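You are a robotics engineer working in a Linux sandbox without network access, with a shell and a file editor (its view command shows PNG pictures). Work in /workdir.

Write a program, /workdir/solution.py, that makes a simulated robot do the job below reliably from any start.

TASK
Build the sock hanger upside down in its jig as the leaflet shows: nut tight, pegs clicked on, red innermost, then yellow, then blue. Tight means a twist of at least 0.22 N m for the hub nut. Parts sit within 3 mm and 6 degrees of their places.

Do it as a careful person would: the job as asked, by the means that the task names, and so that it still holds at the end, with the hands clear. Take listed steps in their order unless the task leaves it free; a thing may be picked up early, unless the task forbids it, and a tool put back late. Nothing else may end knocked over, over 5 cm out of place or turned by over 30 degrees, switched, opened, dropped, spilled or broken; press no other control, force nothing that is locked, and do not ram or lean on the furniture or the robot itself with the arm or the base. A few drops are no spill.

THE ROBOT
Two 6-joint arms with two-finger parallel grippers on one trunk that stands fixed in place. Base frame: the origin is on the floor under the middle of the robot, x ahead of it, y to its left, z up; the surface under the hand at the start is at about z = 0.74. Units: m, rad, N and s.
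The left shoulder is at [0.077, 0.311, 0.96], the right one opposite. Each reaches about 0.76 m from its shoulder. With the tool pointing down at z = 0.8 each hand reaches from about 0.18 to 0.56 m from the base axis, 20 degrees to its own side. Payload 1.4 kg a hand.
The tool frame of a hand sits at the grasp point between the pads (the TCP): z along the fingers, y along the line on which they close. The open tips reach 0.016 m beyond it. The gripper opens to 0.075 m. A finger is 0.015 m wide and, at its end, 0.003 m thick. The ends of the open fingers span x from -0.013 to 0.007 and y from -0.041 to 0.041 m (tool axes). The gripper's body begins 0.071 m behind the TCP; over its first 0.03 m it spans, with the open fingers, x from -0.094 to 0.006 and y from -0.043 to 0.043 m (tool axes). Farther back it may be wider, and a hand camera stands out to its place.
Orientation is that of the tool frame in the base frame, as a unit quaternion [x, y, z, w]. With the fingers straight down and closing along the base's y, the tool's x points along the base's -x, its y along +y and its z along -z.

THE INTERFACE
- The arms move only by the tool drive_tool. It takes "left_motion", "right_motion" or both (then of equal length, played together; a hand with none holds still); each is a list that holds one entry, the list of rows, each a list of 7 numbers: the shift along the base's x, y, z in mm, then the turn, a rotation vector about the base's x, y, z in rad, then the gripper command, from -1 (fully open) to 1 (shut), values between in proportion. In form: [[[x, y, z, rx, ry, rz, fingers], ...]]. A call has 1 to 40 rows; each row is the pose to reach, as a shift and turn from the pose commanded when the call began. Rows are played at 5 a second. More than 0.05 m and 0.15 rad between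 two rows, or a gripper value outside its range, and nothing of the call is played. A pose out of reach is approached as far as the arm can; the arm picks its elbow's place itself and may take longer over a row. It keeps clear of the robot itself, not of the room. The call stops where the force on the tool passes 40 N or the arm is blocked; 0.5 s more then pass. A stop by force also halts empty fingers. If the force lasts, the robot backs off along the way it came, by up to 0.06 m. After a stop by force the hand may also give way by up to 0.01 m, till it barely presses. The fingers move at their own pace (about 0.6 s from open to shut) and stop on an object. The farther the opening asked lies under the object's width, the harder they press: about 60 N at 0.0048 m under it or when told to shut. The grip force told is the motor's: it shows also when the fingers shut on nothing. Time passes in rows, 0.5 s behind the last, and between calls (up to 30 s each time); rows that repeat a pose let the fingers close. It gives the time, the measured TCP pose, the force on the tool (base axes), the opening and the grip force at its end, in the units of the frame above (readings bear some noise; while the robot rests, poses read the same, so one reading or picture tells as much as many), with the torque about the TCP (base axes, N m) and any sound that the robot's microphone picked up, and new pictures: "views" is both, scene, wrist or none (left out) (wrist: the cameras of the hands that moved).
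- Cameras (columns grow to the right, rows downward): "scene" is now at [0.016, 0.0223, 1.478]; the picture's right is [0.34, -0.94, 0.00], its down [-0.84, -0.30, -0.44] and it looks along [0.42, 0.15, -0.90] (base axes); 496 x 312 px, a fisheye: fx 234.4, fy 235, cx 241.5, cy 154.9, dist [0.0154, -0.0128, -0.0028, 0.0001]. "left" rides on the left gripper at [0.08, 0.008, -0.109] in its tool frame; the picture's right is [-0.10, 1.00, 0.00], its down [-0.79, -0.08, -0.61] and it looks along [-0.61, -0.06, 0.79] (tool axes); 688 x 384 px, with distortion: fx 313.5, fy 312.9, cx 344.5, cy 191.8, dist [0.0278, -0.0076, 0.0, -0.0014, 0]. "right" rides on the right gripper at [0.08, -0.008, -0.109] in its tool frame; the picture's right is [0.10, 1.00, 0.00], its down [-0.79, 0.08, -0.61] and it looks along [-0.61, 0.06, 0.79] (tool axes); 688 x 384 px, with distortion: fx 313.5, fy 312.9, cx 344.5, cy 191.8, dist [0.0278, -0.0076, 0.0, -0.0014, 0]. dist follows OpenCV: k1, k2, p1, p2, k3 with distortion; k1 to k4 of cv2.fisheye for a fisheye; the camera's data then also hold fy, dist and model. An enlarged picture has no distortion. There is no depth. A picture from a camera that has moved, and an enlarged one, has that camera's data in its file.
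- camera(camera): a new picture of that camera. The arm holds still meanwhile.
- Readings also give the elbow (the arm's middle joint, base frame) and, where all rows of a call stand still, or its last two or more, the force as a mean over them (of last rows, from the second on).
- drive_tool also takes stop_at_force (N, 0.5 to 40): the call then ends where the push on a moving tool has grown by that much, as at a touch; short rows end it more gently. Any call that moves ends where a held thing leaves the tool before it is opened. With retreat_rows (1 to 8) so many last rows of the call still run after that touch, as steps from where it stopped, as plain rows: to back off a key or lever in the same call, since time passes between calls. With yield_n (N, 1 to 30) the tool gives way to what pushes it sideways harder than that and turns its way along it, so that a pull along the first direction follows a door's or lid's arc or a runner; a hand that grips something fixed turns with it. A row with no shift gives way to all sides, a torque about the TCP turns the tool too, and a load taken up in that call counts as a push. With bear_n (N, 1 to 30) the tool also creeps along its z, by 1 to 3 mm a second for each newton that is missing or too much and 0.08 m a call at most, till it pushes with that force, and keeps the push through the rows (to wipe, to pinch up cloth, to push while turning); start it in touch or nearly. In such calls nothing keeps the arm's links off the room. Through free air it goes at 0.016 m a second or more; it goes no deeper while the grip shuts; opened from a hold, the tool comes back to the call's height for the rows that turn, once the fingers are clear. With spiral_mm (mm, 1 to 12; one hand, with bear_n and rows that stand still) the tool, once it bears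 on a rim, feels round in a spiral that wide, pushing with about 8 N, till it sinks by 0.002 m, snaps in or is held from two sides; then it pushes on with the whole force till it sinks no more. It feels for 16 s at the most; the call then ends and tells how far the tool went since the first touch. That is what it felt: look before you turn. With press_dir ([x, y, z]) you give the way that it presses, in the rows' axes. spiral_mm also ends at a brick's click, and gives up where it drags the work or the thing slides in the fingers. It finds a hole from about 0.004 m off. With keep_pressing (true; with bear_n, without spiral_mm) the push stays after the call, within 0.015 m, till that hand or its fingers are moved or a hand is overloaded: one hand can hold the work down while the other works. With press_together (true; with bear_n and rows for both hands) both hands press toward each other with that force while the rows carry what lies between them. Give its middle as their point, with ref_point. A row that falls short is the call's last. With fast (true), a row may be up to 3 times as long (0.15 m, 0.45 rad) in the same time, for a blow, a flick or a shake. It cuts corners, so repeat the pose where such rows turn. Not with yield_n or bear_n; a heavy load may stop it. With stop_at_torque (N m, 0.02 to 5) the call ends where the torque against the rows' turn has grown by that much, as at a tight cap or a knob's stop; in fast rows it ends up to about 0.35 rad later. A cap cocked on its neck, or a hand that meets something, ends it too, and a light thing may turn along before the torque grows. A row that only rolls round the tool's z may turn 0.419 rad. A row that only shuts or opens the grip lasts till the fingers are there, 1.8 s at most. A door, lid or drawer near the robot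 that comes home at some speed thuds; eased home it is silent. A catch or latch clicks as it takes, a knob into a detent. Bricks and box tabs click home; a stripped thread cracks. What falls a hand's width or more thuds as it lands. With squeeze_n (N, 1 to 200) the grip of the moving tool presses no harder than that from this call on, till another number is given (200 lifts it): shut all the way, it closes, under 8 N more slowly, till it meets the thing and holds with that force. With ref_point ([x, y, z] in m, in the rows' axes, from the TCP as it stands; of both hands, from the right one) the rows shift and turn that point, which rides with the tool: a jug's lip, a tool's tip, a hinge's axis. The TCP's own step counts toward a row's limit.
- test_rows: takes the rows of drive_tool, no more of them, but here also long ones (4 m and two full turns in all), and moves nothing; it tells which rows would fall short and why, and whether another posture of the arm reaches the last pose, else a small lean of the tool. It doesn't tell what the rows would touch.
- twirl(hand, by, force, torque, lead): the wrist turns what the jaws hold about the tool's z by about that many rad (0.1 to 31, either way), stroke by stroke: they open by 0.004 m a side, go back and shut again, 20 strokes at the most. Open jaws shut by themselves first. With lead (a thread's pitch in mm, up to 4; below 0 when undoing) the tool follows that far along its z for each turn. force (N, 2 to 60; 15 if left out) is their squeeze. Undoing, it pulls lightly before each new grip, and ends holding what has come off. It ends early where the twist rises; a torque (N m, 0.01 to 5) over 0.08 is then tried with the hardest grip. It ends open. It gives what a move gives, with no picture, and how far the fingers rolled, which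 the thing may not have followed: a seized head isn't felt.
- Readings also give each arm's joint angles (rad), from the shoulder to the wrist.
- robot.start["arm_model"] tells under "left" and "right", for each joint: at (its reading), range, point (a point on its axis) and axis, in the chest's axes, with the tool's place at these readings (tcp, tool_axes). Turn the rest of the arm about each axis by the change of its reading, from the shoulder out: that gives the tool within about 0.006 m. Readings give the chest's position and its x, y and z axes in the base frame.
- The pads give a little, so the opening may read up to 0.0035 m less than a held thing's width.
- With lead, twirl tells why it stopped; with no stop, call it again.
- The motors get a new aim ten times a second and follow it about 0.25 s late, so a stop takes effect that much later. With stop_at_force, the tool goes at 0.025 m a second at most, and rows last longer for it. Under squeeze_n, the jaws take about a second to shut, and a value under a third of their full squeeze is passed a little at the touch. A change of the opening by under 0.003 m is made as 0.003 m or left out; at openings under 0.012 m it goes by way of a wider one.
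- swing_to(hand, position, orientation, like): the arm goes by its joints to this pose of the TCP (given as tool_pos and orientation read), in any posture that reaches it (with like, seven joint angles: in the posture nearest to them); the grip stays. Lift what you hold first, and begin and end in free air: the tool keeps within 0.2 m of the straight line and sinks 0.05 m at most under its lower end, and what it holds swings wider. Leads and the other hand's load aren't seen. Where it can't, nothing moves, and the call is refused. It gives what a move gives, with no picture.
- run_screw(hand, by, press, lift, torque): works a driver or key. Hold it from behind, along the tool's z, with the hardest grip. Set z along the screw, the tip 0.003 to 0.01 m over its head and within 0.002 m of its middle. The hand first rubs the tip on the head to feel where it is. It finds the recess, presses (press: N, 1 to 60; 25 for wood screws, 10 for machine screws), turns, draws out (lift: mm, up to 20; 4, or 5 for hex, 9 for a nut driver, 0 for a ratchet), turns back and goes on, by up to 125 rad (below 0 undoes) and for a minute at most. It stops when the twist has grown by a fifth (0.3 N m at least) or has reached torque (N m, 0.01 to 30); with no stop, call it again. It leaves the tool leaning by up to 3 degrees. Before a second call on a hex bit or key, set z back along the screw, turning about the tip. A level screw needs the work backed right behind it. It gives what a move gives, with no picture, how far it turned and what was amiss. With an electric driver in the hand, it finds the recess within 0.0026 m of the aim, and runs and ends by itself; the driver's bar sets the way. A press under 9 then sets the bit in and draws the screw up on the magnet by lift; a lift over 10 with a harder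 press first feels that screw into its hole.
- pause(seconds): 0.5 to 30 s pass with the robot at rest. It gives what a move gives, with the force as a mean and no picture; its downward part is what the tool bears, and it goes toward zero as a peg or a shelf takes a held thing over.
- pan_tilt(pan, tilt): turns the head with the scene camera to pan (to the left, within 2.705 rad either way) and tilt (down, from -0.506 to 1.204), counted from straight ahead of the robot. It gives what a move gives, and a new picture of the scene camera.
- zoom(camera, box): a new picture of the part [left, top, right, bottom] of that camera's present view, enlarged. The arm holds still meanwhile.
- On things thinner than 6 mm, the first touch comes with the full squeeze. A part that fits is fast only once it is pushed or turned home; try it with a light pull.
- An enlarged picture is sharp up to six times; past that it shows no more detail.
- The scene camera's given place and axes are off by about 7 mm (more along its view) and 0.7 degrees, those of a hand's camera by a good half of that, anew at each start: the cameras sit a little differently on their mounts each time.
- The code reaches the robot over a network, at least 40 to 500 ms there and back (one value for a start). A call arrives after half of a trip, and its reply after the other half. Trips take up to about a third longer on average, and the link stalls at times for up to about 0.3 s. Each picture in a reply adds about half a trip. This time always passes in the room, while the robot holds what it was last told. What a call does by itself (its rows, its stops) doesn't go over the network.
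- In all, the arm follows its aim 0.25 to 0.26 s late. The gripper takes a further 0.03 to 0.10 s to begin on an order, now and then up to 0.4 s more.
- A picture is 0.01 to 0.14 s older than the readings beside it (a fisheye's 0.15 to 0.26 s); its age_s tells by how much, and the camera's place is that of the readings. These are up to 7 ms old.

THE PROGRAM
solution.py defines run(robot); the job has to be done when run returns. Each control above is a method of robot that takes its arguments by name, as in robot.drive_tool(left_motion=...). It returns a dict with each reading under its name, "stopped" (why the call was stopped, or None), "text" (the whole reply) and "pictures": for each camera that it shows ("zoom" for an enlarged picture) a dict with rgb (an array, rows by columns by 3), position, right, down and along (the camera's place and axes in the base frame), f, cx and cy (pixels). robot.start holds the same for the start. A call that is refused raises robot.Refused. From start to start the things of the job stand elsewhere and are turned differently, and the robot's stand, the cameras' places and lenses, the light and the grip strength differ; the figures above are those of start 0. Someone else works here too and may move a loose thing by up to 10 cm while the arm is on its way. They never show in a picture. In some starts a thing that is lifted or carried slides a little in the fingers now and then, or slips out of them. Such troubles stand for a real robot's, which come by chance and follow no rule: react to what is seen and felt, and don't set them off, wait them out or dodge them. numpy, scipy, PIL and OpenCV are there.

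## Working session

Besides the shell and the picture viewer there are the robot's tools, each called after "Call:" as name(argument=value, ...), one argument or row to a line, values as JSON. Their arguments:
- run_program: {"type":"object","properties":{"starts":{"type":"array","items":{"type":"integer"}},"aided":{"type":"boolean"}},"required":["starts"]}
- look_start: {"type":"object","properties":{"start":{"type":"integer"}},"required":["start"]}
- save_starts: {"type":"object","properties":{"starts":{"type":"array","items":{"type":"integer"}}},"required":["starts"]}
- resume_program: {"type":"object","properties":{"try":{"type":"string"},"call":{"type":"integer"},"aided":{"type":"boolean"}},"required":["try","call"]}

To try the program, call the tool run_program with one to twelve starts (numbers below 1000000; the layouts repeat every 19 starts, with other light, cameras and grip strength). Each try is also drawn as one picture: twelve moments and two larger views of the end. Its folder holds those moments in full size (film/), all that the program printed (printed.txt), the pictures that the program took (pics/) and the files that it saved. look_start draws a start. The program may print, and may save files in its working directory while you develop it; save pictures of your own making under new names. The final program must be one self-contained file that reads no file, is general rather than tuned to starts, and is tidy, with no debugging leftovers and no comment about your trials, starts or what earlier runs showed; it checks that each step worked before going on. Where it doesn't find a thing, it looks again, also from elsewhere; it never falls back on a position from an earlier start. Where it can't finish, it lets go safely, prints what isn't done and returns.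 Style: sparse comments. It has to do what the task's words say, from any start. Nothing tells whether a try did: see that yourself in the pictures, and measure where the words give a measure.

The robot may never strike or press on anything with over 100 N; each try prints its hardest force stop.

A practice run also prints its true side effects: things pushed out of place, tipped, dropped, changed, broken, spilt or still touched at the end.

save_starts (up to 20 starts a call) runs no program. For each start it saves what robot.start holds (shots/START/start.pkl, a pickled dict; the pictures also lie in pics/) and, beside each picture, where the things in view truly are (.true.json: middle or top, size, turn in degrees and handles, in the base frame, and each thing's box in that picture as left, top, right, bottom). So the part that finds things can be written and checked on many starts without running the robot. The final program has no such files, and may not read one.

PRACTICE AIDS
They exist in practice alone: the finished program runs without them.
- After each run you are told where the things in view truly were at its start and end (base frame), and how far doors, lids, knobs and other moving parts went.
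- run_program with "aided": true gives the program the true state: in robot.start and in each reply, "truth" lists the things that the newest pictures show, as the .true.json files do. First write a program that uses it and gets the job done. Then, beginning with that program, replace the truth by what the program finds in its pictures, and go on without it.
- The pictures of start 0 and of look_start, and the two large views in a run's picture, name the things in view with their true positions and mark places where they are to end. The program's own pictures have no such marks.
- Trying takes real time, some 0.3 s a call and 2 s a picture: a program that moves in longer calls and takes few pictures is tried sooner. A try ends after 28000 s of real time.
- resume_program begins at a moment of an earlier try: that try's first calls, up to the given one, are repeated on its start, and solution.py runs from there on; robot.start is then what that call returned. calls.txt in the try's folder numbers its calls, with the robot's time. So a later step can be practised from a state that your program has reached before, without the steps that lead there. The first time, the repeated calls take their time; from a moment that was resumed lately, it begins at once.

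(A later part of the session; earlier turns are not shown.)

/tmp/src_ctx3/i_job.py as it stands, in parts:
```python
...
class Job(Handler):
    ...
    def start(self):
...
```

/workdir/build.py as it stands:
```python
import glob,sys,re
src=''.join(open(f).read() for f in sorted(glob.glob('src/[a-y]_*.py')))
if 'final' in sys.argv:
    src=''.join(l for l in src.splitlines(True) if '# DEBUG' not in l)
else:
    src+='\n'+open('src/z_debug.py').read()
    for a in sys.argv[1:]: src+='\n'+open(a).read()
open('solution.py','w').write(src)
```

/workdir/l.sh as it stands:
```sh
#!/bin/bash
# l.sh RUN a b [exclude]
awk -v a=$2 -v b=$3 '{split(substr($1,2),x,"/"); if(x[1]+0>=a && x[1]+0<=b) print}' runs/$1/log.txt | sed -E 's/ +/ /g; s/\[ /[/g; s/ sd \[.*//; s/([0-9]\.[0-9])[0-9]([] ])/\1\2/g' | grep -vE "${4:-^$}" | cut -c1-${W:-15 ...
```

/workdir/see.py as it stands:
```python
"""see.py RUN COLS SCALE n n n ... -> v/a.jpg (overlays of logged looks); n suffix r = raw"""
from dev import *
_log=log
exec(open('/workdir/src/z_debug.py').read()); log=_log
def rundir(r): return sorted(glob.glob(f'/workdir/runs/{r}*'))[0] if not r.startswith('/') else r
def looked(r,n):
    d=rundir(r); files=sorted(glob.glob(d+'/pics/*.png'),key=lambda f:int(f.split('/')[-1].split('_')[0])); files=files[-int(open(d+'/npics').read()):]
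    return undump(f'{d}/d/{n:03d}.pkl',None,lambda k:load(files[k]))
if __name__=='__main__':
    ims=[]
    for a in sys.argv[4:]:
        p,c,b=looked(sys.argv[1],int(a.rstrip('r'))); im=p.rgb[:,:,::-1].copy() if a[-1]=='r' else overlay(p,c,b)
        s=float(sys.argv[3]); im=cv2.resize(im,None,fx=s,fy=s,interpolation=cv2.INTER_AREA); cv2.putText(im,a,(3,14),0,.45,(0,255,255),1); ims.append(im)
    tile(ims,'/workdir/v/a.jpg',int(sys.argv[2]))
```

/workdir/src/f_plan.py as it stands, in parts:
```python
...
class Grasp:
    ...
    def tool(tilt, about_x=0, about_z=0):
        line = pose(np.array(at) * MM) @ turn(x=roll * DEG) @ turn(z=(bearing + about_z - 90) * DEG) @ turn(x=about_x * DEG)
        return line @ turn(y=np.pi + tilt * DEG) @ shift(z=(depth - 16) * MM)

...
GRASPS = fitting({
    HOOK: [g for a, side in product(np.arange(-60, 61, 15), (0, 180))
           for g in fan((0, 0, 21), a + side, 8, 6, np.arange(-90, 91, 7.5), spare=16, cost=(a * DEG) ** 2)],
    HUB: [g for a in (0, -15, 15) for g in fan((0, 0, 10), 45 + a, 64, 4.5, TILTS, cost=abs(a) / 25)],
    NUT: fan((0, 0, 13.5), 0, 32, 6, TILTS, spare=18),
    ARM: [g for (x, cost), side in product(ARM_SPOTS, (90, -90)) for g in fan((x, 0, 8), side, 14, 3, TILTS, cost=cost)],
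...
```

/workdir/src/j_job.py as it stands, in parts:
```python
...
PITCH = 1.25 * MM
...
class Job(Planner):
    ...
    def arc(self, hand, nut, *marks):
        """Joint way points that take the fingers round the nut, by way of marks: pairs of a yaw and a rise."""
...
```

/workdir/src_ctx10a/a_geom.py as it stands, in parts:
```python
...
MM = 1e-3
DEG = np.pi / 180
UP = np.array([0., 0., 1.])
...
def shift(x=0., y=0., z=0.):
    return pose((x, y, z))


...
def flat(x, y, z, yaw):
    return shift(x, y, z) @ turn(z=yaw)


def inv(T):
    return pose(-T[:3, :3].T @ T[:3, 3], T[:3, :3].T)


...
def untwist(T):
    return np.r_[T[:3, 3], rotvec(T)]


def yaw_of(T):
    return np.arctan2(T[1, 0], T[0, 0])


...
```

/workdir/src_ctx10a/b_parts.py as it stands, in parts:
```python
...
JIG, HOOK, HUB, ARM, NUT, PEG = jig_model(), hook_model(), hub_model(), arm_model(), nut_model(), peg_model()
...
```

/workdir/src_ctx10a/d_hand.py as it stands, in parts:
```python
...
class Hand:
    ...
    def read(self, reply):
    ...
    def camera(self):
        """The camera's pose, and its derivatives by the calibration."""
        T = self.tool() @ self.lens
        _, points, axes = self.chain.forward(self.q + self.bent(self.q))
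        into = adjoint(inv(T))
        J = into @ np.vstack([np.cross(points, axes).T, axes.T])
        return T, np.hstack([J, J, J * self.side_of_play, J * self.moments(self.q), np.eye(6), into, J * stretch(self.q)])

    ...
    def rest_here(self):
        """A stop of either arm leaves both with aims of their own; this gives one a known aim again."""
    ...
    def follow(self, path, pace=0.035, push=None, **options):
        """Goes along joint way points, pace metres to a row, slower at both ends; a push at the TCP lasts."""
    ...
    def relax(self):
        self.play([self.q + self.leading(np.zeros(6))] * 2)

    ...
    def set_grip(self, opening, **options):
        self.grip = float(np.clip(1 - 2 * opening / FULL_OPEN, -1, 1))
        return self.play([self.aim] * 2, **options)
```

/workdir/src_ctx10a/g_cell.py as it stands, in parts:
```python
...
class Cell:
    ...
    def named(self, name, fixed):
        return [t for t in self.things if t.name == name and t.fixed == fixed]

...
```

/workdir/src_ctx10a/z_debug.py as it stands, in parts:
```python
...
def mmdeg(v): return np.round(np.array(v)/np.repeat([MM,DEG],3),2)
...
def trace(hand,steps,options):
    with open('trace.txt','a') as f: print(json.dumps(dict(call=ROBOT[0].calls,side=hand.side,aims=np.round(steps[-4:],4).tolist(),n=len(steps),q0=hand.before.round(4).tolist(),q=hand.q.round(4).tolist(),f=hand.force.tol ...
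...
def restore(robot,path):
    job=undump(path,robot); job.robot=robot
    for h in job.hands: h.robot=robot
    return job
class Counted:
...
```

View /workdir/v/a.jpg

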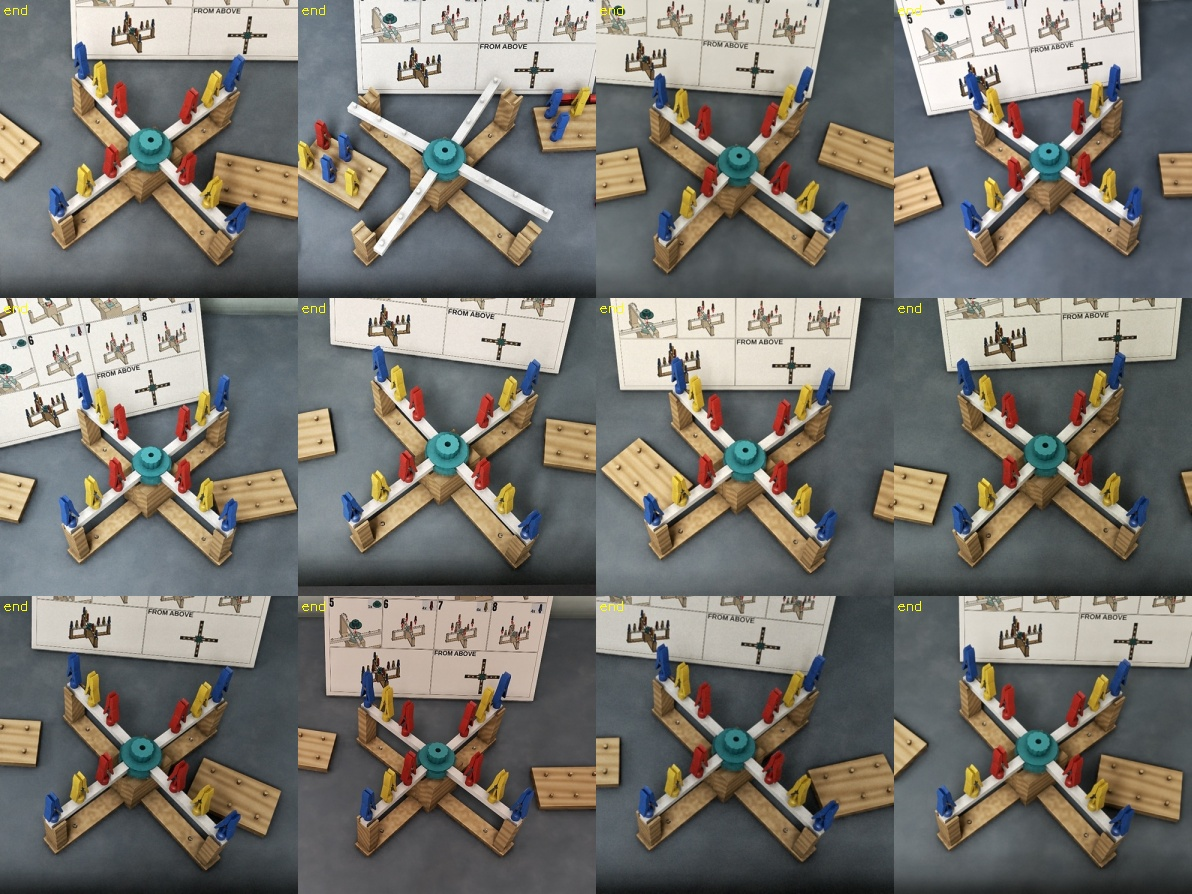

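```bash
cd /workdir && python3 see.py 036_start78 3 0.8 69 71 73 79 81 91 && W=170 ./l.sh 036_start78 232 396 "CREPT|held|confirm" | head -60; python3 - <<'E'
import json,numpy as np
np.set_printoptions(precision=3,suppress=True,linewidth=200)
for l in open('/workdir/runs/036_start78/trace.txt'):
    t=json.loads(l)
    if 235<=t['call']<=248: print(t['call'],t['n'],t['by'],np.array(t['q']),np.round((np.array(t['aims'][-1])-t['q'])*1000),t['f'],t['tq'],t['op'],t['o'])
E
```

```text
[233/68] look [0.5 -0.3 -0.4 0.0 -0.0 0.1] 0.00/0 0.82/203 0.82/281 0.77/281 0.85/92 0.78/83 0.82/537 0.77/401 0 [0. 0. 0. 0. 0. 0.] [-0.0 0.0 0. 0.0 0.0 -0.0] [0.0 -0.0 
[234/70] aim [-0.1 0.0 2.7 -0.4 0.1 -1.7] -> [0.2 0.0 -1.0 -0.4 -0.4 -1.8] 1
[235/70] sunk [1. -0.2 7.9 -0.0 -1.4 -1.9 ] [-3.3 -2.9 1. ]
[236/70] pressed 2 [-1.2 0.1 7.3 0.0 0.2 -0.1] [5.6 4.7 3.4]
[241/70] stroke 112 opening 0.0206 [4.0 -19.9 3.3 -3.5 -0.7 -0.0]
[246/70] look [-0.1 0.9 0.0 0.2 0.0 -0.0] 0.74/445 0.39/1449 2 [0.1 -0.0 0.8 -0.1 -0.1 0.2]
[246/72] nut z 7.6 
[249/72] stroke 180 opening 0.0296 [0.4 -0.2 -0.4 -0.4 -0.0 -0. ]
[255/72] stroke 180 opening 0.0292 [-0.2 -0.0 2.9 -0.3 -0.2 -0. ]
[261/72] stroke 180 opening 0.0292 [-0.5 1.3 1.8 -0.0 -0.1 -0. ]
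[266/72] look [-0.0 0.9 0.2 0.0 0.0 -0.0] 0.75/446 0.40/1423 2 [0.4 0.3 0.2 -0.0 -0.0 0.0]
[266/74] nut z 5.9 
[269/74] stroke 180 opening 0.0292 [-0.6 -0.4 -1.1 -0.3 -0.0 -0. ]
[275/74] stroke 180 opening 0.0294 [-1.2 0.1 1.7 -0.2 0.1 0. ]
[281/74] stroke 180 opening 0.0296 [-0.4 0.1 1.9 -0.1 -0.0 -0. ]
[286/74] look [0.3 0.9 -0.2 0.1 -0.0 -0.0] 0.72/444 0.41/1418 2 [-0.3 -0.0 -0. -0.1 -0.1 0.0]
[286/76] nut z 4.1 
[289/76] stroke 180 opening 0.0296 [-0.3 -0.5 -1.0 -0.3 0.1 0. ]
[295/76] stroke 180 opening 0.0298 [-0.1 0.3 -0.3 -0.1 0.0 0. ]
[301/76] stroke 180 opening 0.0296 [0.0 -0.1 -0.6 -0.0 -0.0 -0. ]
[306/76] look [0.1 1.2 0.2 0.0 0.0 -0.0] 0.69/452 0.42/1422 2 [0.0 0.0 0.0 -0.0 -0.1 0.0]
[306/78] nut z 2.3 
[309/78] stroke 180 opening 0.0296 [0.0 -1.5 -1.0 -0.2 0.0 0. ]
[315/78] stroke 180 opening 0.0296 [-0.3 -0.5 2.8 -0.3 -0.3 -0. ]
[320/78] TEXT drive_tool ['stopped in row 37 (right hand): the torque grew by the amount asked; the commanded pose is now the measured one']
[320/78] STOP stopped in row 37 (right hand): the torque grew by the amount asked; the commanded pose is now the measured one []
[321/78] stroke 156 opening 0.0298 [0.4 1.3 1.0 -0.1 -0. -0. ]
[326/78] look [0.0 0.7 -0.0 0.0 0.0 -0.0] 0.68/447 0.43/1443 2 [-0.0 0.0 0.1 -0.1 -0.1 -0.2]
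[326/80] nut z 0.5 
[328/80] twist 0.1 [-0.16, 0.13, 0.3] 0.0306
[329/80] twist 0.2 [-0.18, 0.19, 0.3] 0.0306
[330/80] twist 0.3 [-0.07, 0.18, 0.3] 0.0304
[331/80] twist 0.3 [-0.03, 0.18, 0.4] 0.0304
[332/80] twist 0.3 [-0.08, 0.09, 0.5] 0.0304
[333/80] twist 0.3 [-0.17, 0.01, 0.4] 0.0302
[334/80] twist 0.2 [-0.08, 0.02, 0.3] 0.0296
[335/80] twist 0.3 [-0.01, 0.14, 0.5] 0.0296
[336/80] twist 0.1 [0.04, 0.05, 0.3] 0.029
[337/80] twist 0.3 [0.04, 0.07, 0.5] 0.0288
[338/80] twist 0.4 [0.03, 0.06, 0.6] 0.0288
[343/80] look [0.4 -0.3 -0.9 -0.0 -0.1 0.1] 0.71/444 0.37/1349 2 [-0.3 0.1 1.0 0.1 0.1 -1.4]
[343/82] PLACED nut [-0.3 0.1 1.0 0.1 0.1 -1.4] 0.7 444 
[343/82] SAVED 343 call 343 sim 835.9 real 2144 cpu 84
[343/82] MOUNT red peg right from [508.1 -338.4] to [424.0 -107.1 ] costs 0.5 0.2 at [-0. 2.0 62.7] tilt 15
[345/82] look [0.1 0.7 -0.6 0.0 0.0 0.1] 0.80/386 0.00/0 0 [1.0 -0.5 -0.0 -0.0 0.0 -0.0]
[346/83] down [0.1 0.7 -2.4 -0.4 -0.0 -0.2]
[349/83] look [0.1 0.6 -0.8 0.0 0.0 0.0] 0.80/567 0.00/0 0 [0.0 -0.8 -0.1 -0.1 -0.0 -0.1]
[349/84] at grasp [1.1 0.4 -1.5 -0.2 0.0 -0.6] 2
[350/84] gripped 13.6 [-1.1 -0. 1.5 0. 0.0 0. ]
[353/84] TROUBLE Lost the red peg slipped out of the fingers
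[353/84] SAVED 353 call 353 sim 860.5 real 2183 cpu 88
[364/84] look [0.2 0.4 0.5 -0.1 0.1 0.0] 0.63/430 0
[364/86] sighting red peg [528.4 -331.0 762.4] 1
[368/86] look [-0.1 0.7 0.0 -0.2 -0.0 -0.1] 0.65/388 0
[368/88] sighting red peg [528.4 -331.0 762.4] 1
[368/88] LOCATED red peg 0.9 [541.4 -305.6 750.3] up [0.9 0.0 -0.1] rest True [0.9 0.9 0.9 0.9 0.9 0.9 0.9 0.9]
[368/88] 
[368/88] MOUNT red peg right from [396.0 54.4] to [424.1 -107.2] costs 0.5 0.1 at [-0. 3.0 62.3] tilt 23
[370/88] look [0.6 0.2 -0.2 0. 0.1 -0.0] 0.78/505 0.32/392 2 [-0.2 -0.4 -0.1 0.1 0.0 -0.0]
[371/89] down [-0.8 -0.3 -0.4 -0.0 -0.2 0.2]
235 6 sink [ 0.73   0.508  1.599  1.018  1.463 -1.602] [-1. 22. -5.  1.  1. -1.] [-3.3, -2.9, 1.0] [-0.07, 0.03, -0.04] 0.0304 {}
236 7 push [ 0.729  0.486  1.633  0.979  1.464 -1.634] [ -0. -14.  25. -22.  -6. -23.] [5.6, 4.7, 3.4] [-0.07, 0.17, -0.14] 0.0304 {}
237 2 relax [ 0.73   0.486  1.633  0.98   1.465 -1.633] [-1. -2. -4. -1. -1. -2.] [0.4, 0.3, 1.2] [0.03, 0.07, 0.0] 0.0304 {}
238 2 set_grip [ 0.73   0.486  1.633  0.98   1.465 -1.633] [-1. -2. -4. -1. -1. -2.] [0.9, 0.6, 0.1] [-0.09, 0.06, -0.01] 0.0504 {}
239 2 set_grip [ 0.73   0.486  1.633  0.979  1.465 -1.633] [-1. -2. -4. -0. -1. -2.] [0.0, -0.2, -0.6] [0.0, 0.02, 0.0] 0.0312 {'squeeze_n': 14}
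240 40 follow [0.657 0.538 1.543 0.824 1.631 0.24 ] [ -45.  -55.   97.  132.  113. 1031.] [-0.7, 0.4, 2.4] [0.12, -0.03, 0.09] 0.0328 {'stop_at_torque': 0.1}
242 2 relax [0.657 0.537 1.542 0.819 1.635 0.247] [ 1. -2. -4.  5. -1. -1.] [-0.1, -0.6, 0.4] [-0.05, 0.03, -0.03] 0.0 {}
243 2 set_grip [0.659 0.538 1.541 0.82  1.637 0.248] [-1. -2. -3.  3. -4. -2.] [-1.4, -0.2, -0.3] [0.0, -0.01, -0.03] 0.05 {'squeeze_n': 200}
244 27 follow [ 0.727  0.483  1.635  0.986  1.463 -1.639] [ 1. -2. -5. -1.  4.  0.] [-1.1, -0.2, -0.6] [0.02, 0.05, -0.01] 0.05 {}
247 2 set_grip [ 0.727  0.483  1.635  0.985  1.464 -1.639] [ 1. -2. -5.  0.  3.  0.] [-1.2, -1.9, 0.3] [-0.02, -0.01, 0.04] 0.03 {'squeeze_n': 14}
248 40 follow [0.622 0.495 1.62  0.932 1.726 1.236] [ -8. -12.  19.  26.  19.  35.] [7.0, 6.8, 1.8] [0.09, 0.05, 0.13] 0.0296 {'stop_at_torque': 0.1}
```

View /workdir/v/a.jpg

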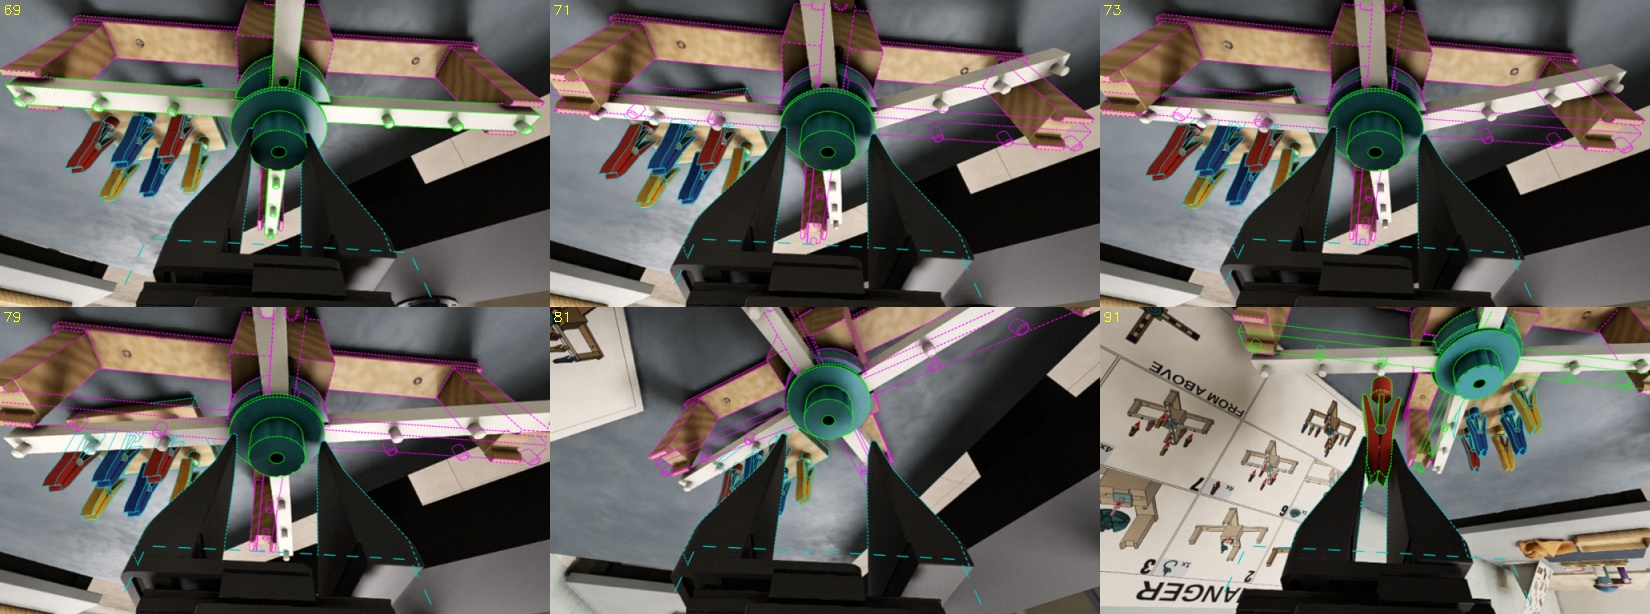

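```bash
cd /workdir && cat > t/s78.py <<'E'
def run(robot):
    robot=Counted(robot,239); D='/workdir/runs/036_start78/'
    j=restore(robot,D+'state_218.pkl')
    hand=[h for h in j.hands if h.side=='right'][0]
    tr={t['call']:t for t in map(json.loads,open(D+'trace.txt'))}
    hand.read(robot.start); hand.aim=np.array(tr[239]['aims'][-1]); hand.grip=1.0; hand.held=None
    print(hand.q,hand.opening,robot.start['clock'],tr[239]['t'])
    def tell(tag):
        robot.camera(camera='right')
        print(tag,'|'.join(f"{t['name'][-3:]} {t['centre'][2]*1000:.0f} y{t['yaw']:.0f} t{t['tilt']}" for t in robot.truth if t['name'].split()[-1] in('arm','hook','hub','nut')))
    tell('start')
    nut=j.named('nut',False)[0]
    g=min(GRASPS[NUT],key=lambda g:np.linalg.norm(g.T[:3,3]/MM-[0,1.31,23.41])); nut.grasp=g
    T=hand.tool()@inv(g.T); yaw=yaw_of(T)
    nut.T=flat(*(T@shift(.0012,-.0001))[:3,3],0)
    play=hand.play
    def pieces(aims,**o):
        for k in range(0,len(aims),3):
            s=play(aims[k:k+3],**o)
            now=yaw_of(hand.tool()@inv(g.T))
            print(k,s,round((yaw-now)/DEG),mmdeg(untwist(inv(flat(*nut.T[:3,3],now))@hand.tool()@inv(g.T)))[:3],hand.opening,hand.reply['right_finger_force'],hand.reply['right_wrist_torque'][2],end='')
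            tell('')
    hand.play=pieces
    hand.follow(j.arc(hand,nut,(yaw,0),(yaw-np.pi,-PITCH/2)),0.033,push=-2.5*UP,stop_at_torque=.1)
E
python3 build.py t/s78.py; sed -n 236,246p runs/036_start78/calls.txt; grep -h "left the tool" runs/03[0-6]_start*/log.txt | grep STOP | cut -c1-40 | tr '\n' ';'
```

```text
236 467.7 s drive_tool
237 468.8 s drive_tool
238 470.0 s drive_tool
239 472.2 s drive_tool
240 481.7 s drive_tool
241 482.5 s swing_to
242 483.5 s drive_tool
243 484.7 s drive_tool
244 490.7 s drive_tool
245 490.9 s camera
246 491.0 s zoom
[200/54] STOP stopped in row 6 (right ha;[239/63] STOP stopped in row 7 (left han;[163/49] STOP stopped in row 5 (left han;[832/191] STOP stopped in row 6 (left ha;[141/37] STOP stopped in row 6 (right ha;[236/62] STOP stopped in row 7 (left han;[121/34] STOP stopped in row 5 (right ha;[177/45] STOP stopped in row 5 (right ha;[188/53] STOP stopped in row 6 (left han;[120/32] STOP stopped in row 7 (right ha;[153/49] STOP stopped in row 6 (right ha;[285/94] STOP stopped in row 8 (left han;[240/70] STOP stopped in row 27 (right h;[352/84] STOP stopped in row 5 (right ha;[154/44] STOP stopped in row 5 (right ha;
```

Call:
resume_program(
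  try="036_start78",
  call=239,
  aided=true,
)

```text
start 78: the program ran to its end; ended at 488 s after 17 calls; force stops 0; side effects: hanger nut is still touched; picture: runs/037_start78/film.png
truly, at the start (base frame, m): hanger hook middle [0.21, 0.095, 0.751], turned -6.0 degrees; hanger hub middle [0.269, -0.081, 0.747], turned -6.0 degrees; hanger arm middle [0.452, 0.271, 0.75], turned -1.0 degrees; hanger arm middle [0.214, -0.301, 0.75], turned -80.0 degrees; hanger arm middle [0.307, 0.376, 0.75], turned -164.0 degrees; hanger arm middle [0.416, -0.609, 0.75], turned 97.0 degrees; hub nut middle [0.364, -0.234, 0.75], turned 120.0 degrees; hanger peg middle [0.442, 0.122, 0.791], turned -32.0 degrees; hanger peg middle [0.502, -0.303, 0.791], turned 3.0 degrees; hanger peg middle [0.455, -0.261, 0.791], turned 3.0 degrees; hanger peg middle [0.396, 0.047, 0.791], turned -32.0 degrees; hanger peg middle [0.46, -0.349, 0.791], turned 3.0 degrees; hanger peg middle [0.381, 0.109, 0.791], turned -32.0 degrees; hanger peg middle [0.505, -0.347, 0.791], turned 3.0 degrees; hanger peg middle [0.358, 0.071, 0.791], turned -32.0 degrees; hanger peg middle [0.5, -0.259, 0.791], turned 3.0 degrees
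truly, at the end (base frame, m): hanger hub middle [0.373, -0.065, 0.831], turned -47.0 degrees; hanger arm middle [0.438, -0.003, 0.838], turned 44.0 degrees; hanger arm middle [0.436, -0.129, 0.838], turned -45.0 degrees; hanger arm middle [0.31, -0.001, 0.838], turned 135.0 degrees; hanger arm middle [0.309, -0.128, 0.838], turned -135.0 degrees; hub nut middle [0.373, -0.065, 0.856], turned 31.0 degrees; hanger peg middle [0.442, 0.122, 0.791], turned -32.0 degrees; hanger peg middle [0.502, -0.303, 0.791], turned 3.0 degrees; hanger peg middle [0.455, -0.261, 0.791], turned 3.0 degrees; hanger peg middle [0.396, 0.047, 0.791], turned -32.0 degrees; hanger peg middle [0.46, -0.349, 0.791], turned 3.0 degrees; hanger peg middle [0.381, 0.109, 0.791], turned -32.0 degrees; hanger peg middle [0.505, -0.347, 0.791], turned 3.0 degrees; hanger peg middle [0.358, 0.071, 0.791], turned -32.0 degrees; hanger peg middle [0.5, -0.259, 0.791], turned 3.0 degrees; hanger peg middle [0.457, -0.305, 0.791], turned 3.0 degrees
[ 0.73  0.49  1.63  0.98  1.46 -1.63] 0.0312 472.2 472.2
start ook 803 y135 t0|hub 831 y-44 t0|arm 838 y44 t0|arm 838 y-46 t0|arm 838 y134 t0|arm 838 y-135 t0|nut 856 y-150 t0
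0 None 19 [-1.04  0.08 -0.48] 0.0312 9.0 0.11 ook 803 y132 t0|hub 831 y-47 t0|arm 838 y44 t0|arm 838 y-45 t0|arm 838 y135 t0|arm 838 y-135 t0|nut 856 y-168 t0
3 None 43 [-0.7  -0.46 -0.69] 0.0312 9.1 0.14 ook 803 y132 t0|hub 831 y-47 t0|arm 838 y44 t0|arm 838 y-45 t0|arm 838 y135 t0|arm 838 y-135 t0|nut 856 y167 t0
6 None -292 [-0.81 -0.93 -0.74] 0.0312 8.8 0.15 ook 803 y132 t0|hub 831 y-47 t0|arm 838 y44 t0|arm 838 y-45 t0|arm 838 y135 t0|arm 838 y-135 t0|nut 856 y142 t0
9 None -266 [-0.34 -1.16 -0.91] 0.0312 8.3 0.16 ook 803 y132 t0|hub 831 y-47 t0|arm 838 y44 t0|arm 838 y-45 t0|arm 838 y135 t0|arm 838 y-135 t0|nut 856 y116 t0
12 None -240 [-0.02 -1.27 -0.37] 0.031 9.1 0.15 ook 803 y132 t0|hub 831 y-47 t0|arm 838 y44 t0|arm 838 y-45 t0|arm 838 y135 t0|arm 838 y-135 t0|nut 856 y90 t0
15 None -214 [ 0.06 -1.33 -0.32] 0.031 8.8 0.09 ook 803 y132 t0|hub 831 y-47 t0|arm 838 y44 t0|arm 838 y-45 t0|arm 838 y135 t0|arm 838 y-135 t0|nut 856 y64 t0
18 None -189 [ 0.27 -1.41 -0.46] 0.031 8.9 0.12 ook 803 y132 t0|hub 831 y-47 t0|arm 838 y44 t0|arm 838 y-45 t0|arm 838 y135 t0|arm 838 y-135 t0|nut 856 y39 t0
21 None -180 [ 0.24 -1.62 -0.6 ] 0.031 8.3 0.11 ook 803 y132 t0|hub 831 y-47 t0|arm 838 y44 t0|arm 838 y-45 t0|arm 838 y135 t0|arm 838 y-135 t0|nut 856 y31 t0
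```

```bash
cd /workdir && cat > t/s78b.py <<'E'
def run(robot):
    robot=Counted(robot,240); D='/workdir/runs/036_start78/'
    j=restore(robot,D+'state_218.pkl')
    hand=[h for h in j.hands if h.side=='right'][0]
    print(robot.start['text'][:900],robot.start['stopped'])
    hand.read(robot.start); hand.grip=1.0; hand.held=None
    def tell(tag):
        robot.camera(camera='right')
        print(tag,hand.opening,'|'.join(f"{t['name'][-3:]} {np.round(np.array(t['centre'])*1000)} y{t['yaw']:.0f} t{t['tilt']}" for t in robot.truth if t['name'].split()[-1] in('arm','hook','hub','nut')))
    tell('start')
    hand.rest_here(); tell('rest')
    hand.relax(); tell('relax')
    hand.set_grip(.05,squeeze_n=200); tell('open')
E
python3 build.py t/s78b.py
```

```text
(no output)
```

Call:
resume_program(
  try="036_start78",
  call=240,
  aided=true,
)

```text
start 78: the program ran to its end; ended at 486 s after 7 calls; force stops 0; side effects: none; picture: runs/038_start78/film.png
truly, at the start (base frame, m): hanger hook middle [0.21, 0.095, 0.751], turned -6.0 degrees; hanger hub middle [0.269, -0.081, 0.747], turned -6.0 degrees; hanger arm middle [0.452, 0.271, 0.75], turned -1.0 degrees; hanger arm middle [0.214, -0.301, 0.75], turned -80.0 degrees; hanger arm middle [0.307, 0.376, 0.75], turned -164.0 degrees; hanger arm middle [0.416, -0.609, 0.75], turned 97.0 degrees; hub nut middle [0.364, -0.234, 0.75], turned 120.0 degrees; hanger peg middle [0.442, 0.122, 0.791], turned -32.0 degrees; hanger peg middle [0.502, -0.303, 0.791], turned 3.0 degrees; hanger peg middle [0.455, -0.261, 0.791], turned 3.0 degrees; hanger peg middle [0.396, 0.047, 0.791], turned -32.0 degrees; hanger peg middle [0.46, -0.349, 0.791], turned 3.0 degrees; hanger peg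 middle [0.381, 0.109, 0.791], turned -32.0 degrees; hanger peg middle [0.505, -0.347, 0.791], turned 3.0 degrees; hanger peg middle [0.358, 0.071, 0.791], turned -32.0 degrees; hanger peg middle [0.5, -0.259, 0.791], turned 3.0 degrees
truly, at the end (base frame, m): hanger hub middle [0.373, -0.066, 0.83], turned -37.0 degrees; hanger arm middle [0.428, 0.006, 0.828], turned 52.0 degrees; hanger arm middle [0.447, -0.116, 0.82], turned -34.0 degrees; hanger arm middle [0.301, -0.012, 0.828], turned 143.0 degrees; hanger arm middle [0.322, -0.139, 0.82], turned -124.0 degrees; hub nut middle [0.373, -0.065, 0.856], turned 174.0 degrees; hanger peg middle [0.442, 0.122, 0.791], turned -32.0 degrees; hanger peg middle [0.455, -0.261, 0.791], turned 3.0 degrees; hanger peg middle [0.396, 0.047, 0.791], turned -32.0 degrees; hanger peg middle [0.381, 0.109, 0.791], turned -32.0 degrees; hanger peg middle [0.358, 0.071, 0.791], turned -32.0 degrees; hanger peg middle [0.5, -0.259, 0.791], turned 3.0 degrees; hanger peg middle [0.457, -0.305, 0.791], turned 3.0 degrees; hanger peg middle [0.404, 0.146, 0.791], turned -32.0 degrees; hanger peg middle [0.419, 0.085, 0.791], turned -32.0 degrees; pin board middle [0.4, 0.097, 0.751], turned -122.0 degrees
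clock: 481.7
left_tool_pos: [0.13, 0.5485, 1.0133]
left_orientation: [-0.603, 0.797, 0.01, 0.013]
left_force: [0.3, -0.6, -0.3]
left_wrist_torque: [-0.01, 0.03, -0.01]
left_opening: 0.028
left_finger_force: 0.1
left_joint angles: [-1.295, 0.091, 0.0, 1.593, 1.424, 1.571, -0.002]
left_elbow: [0.0721, 0.3419, 1.2231]
right_tool_pos: [0.387, -0.0475, 0.8754]
right_orientation: [-0.202, 0.972, 0.024, 0.12]
right_force: [-1.2, 0.8, 2.6]
right_wrist_torque: [0.1, -0.03, 0.14]
right_opening: 0.0328
right_finger_force: 0.0
right_joint angles: [0.656, 0.538, 0.0, 1.543, 0.824, 1.632, 0.241]
right_elbow: [0.183, -0.2052, 1.1869]
right joints allow a turn about the tool's z of: [1.745, -2.269]
chest position: [-0.0001, 0.0, 0.9599]
chest axes: [[1.0, 0.0, 0.0], [0.0, 1.0, 0.0], [0.0, 0.0, 1.0]]
head pan, tilt: [0.0, 1.051]
stopped in row 27 (right hand): the held thing left the tool; the commanded  stopped in row 27 (right hand): the held thing left the tool; the commanded pose is now the measured one
start 0.0328 hub [374. -67. 831.] y-36 t1|arm [430.   3. 842.] y51 t3|arm [ 448. -117.  820.] y-33 t18|arm [302. -13. 828.] y143 t10|arm [ 325. -141.  818.] y-123 t19|nut [373. -67. 856.] y174 t1
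rest 0.0176 hub [372. -64. 831.] y-36 t2|arm [427.   5. 842.] y51 t4|arm [ 446. -114.  824.] y-33 t16|arm [300. -11. 825.] y144 t12|arm [ 323. -139.  820.] y-122 t19|nut [371. -64. 857.] y174 t2
relax 0.0 hub [371. -64. 832.] y-36 t4|arm [426.   8. 830.] y51 t10|arm [ 445. -114.  827.] y-33 t15|arm [299. -10. 823.] y143 t13|arm [ 321. -137.  820.] y-123 t19|nut [369. -62. 857.] y175 t4
open 0.05 hub [373. -66. 830.] y-37 t0|arm [428.   6. 828.] y52 t9|arm [ 447. -116.  820.] y-34 t18|arm [301. -12. 828.] y143 t10|arm [ 322. -139.  820.] y-124 t18|nut [373. -65. 856.] y174 t0
```

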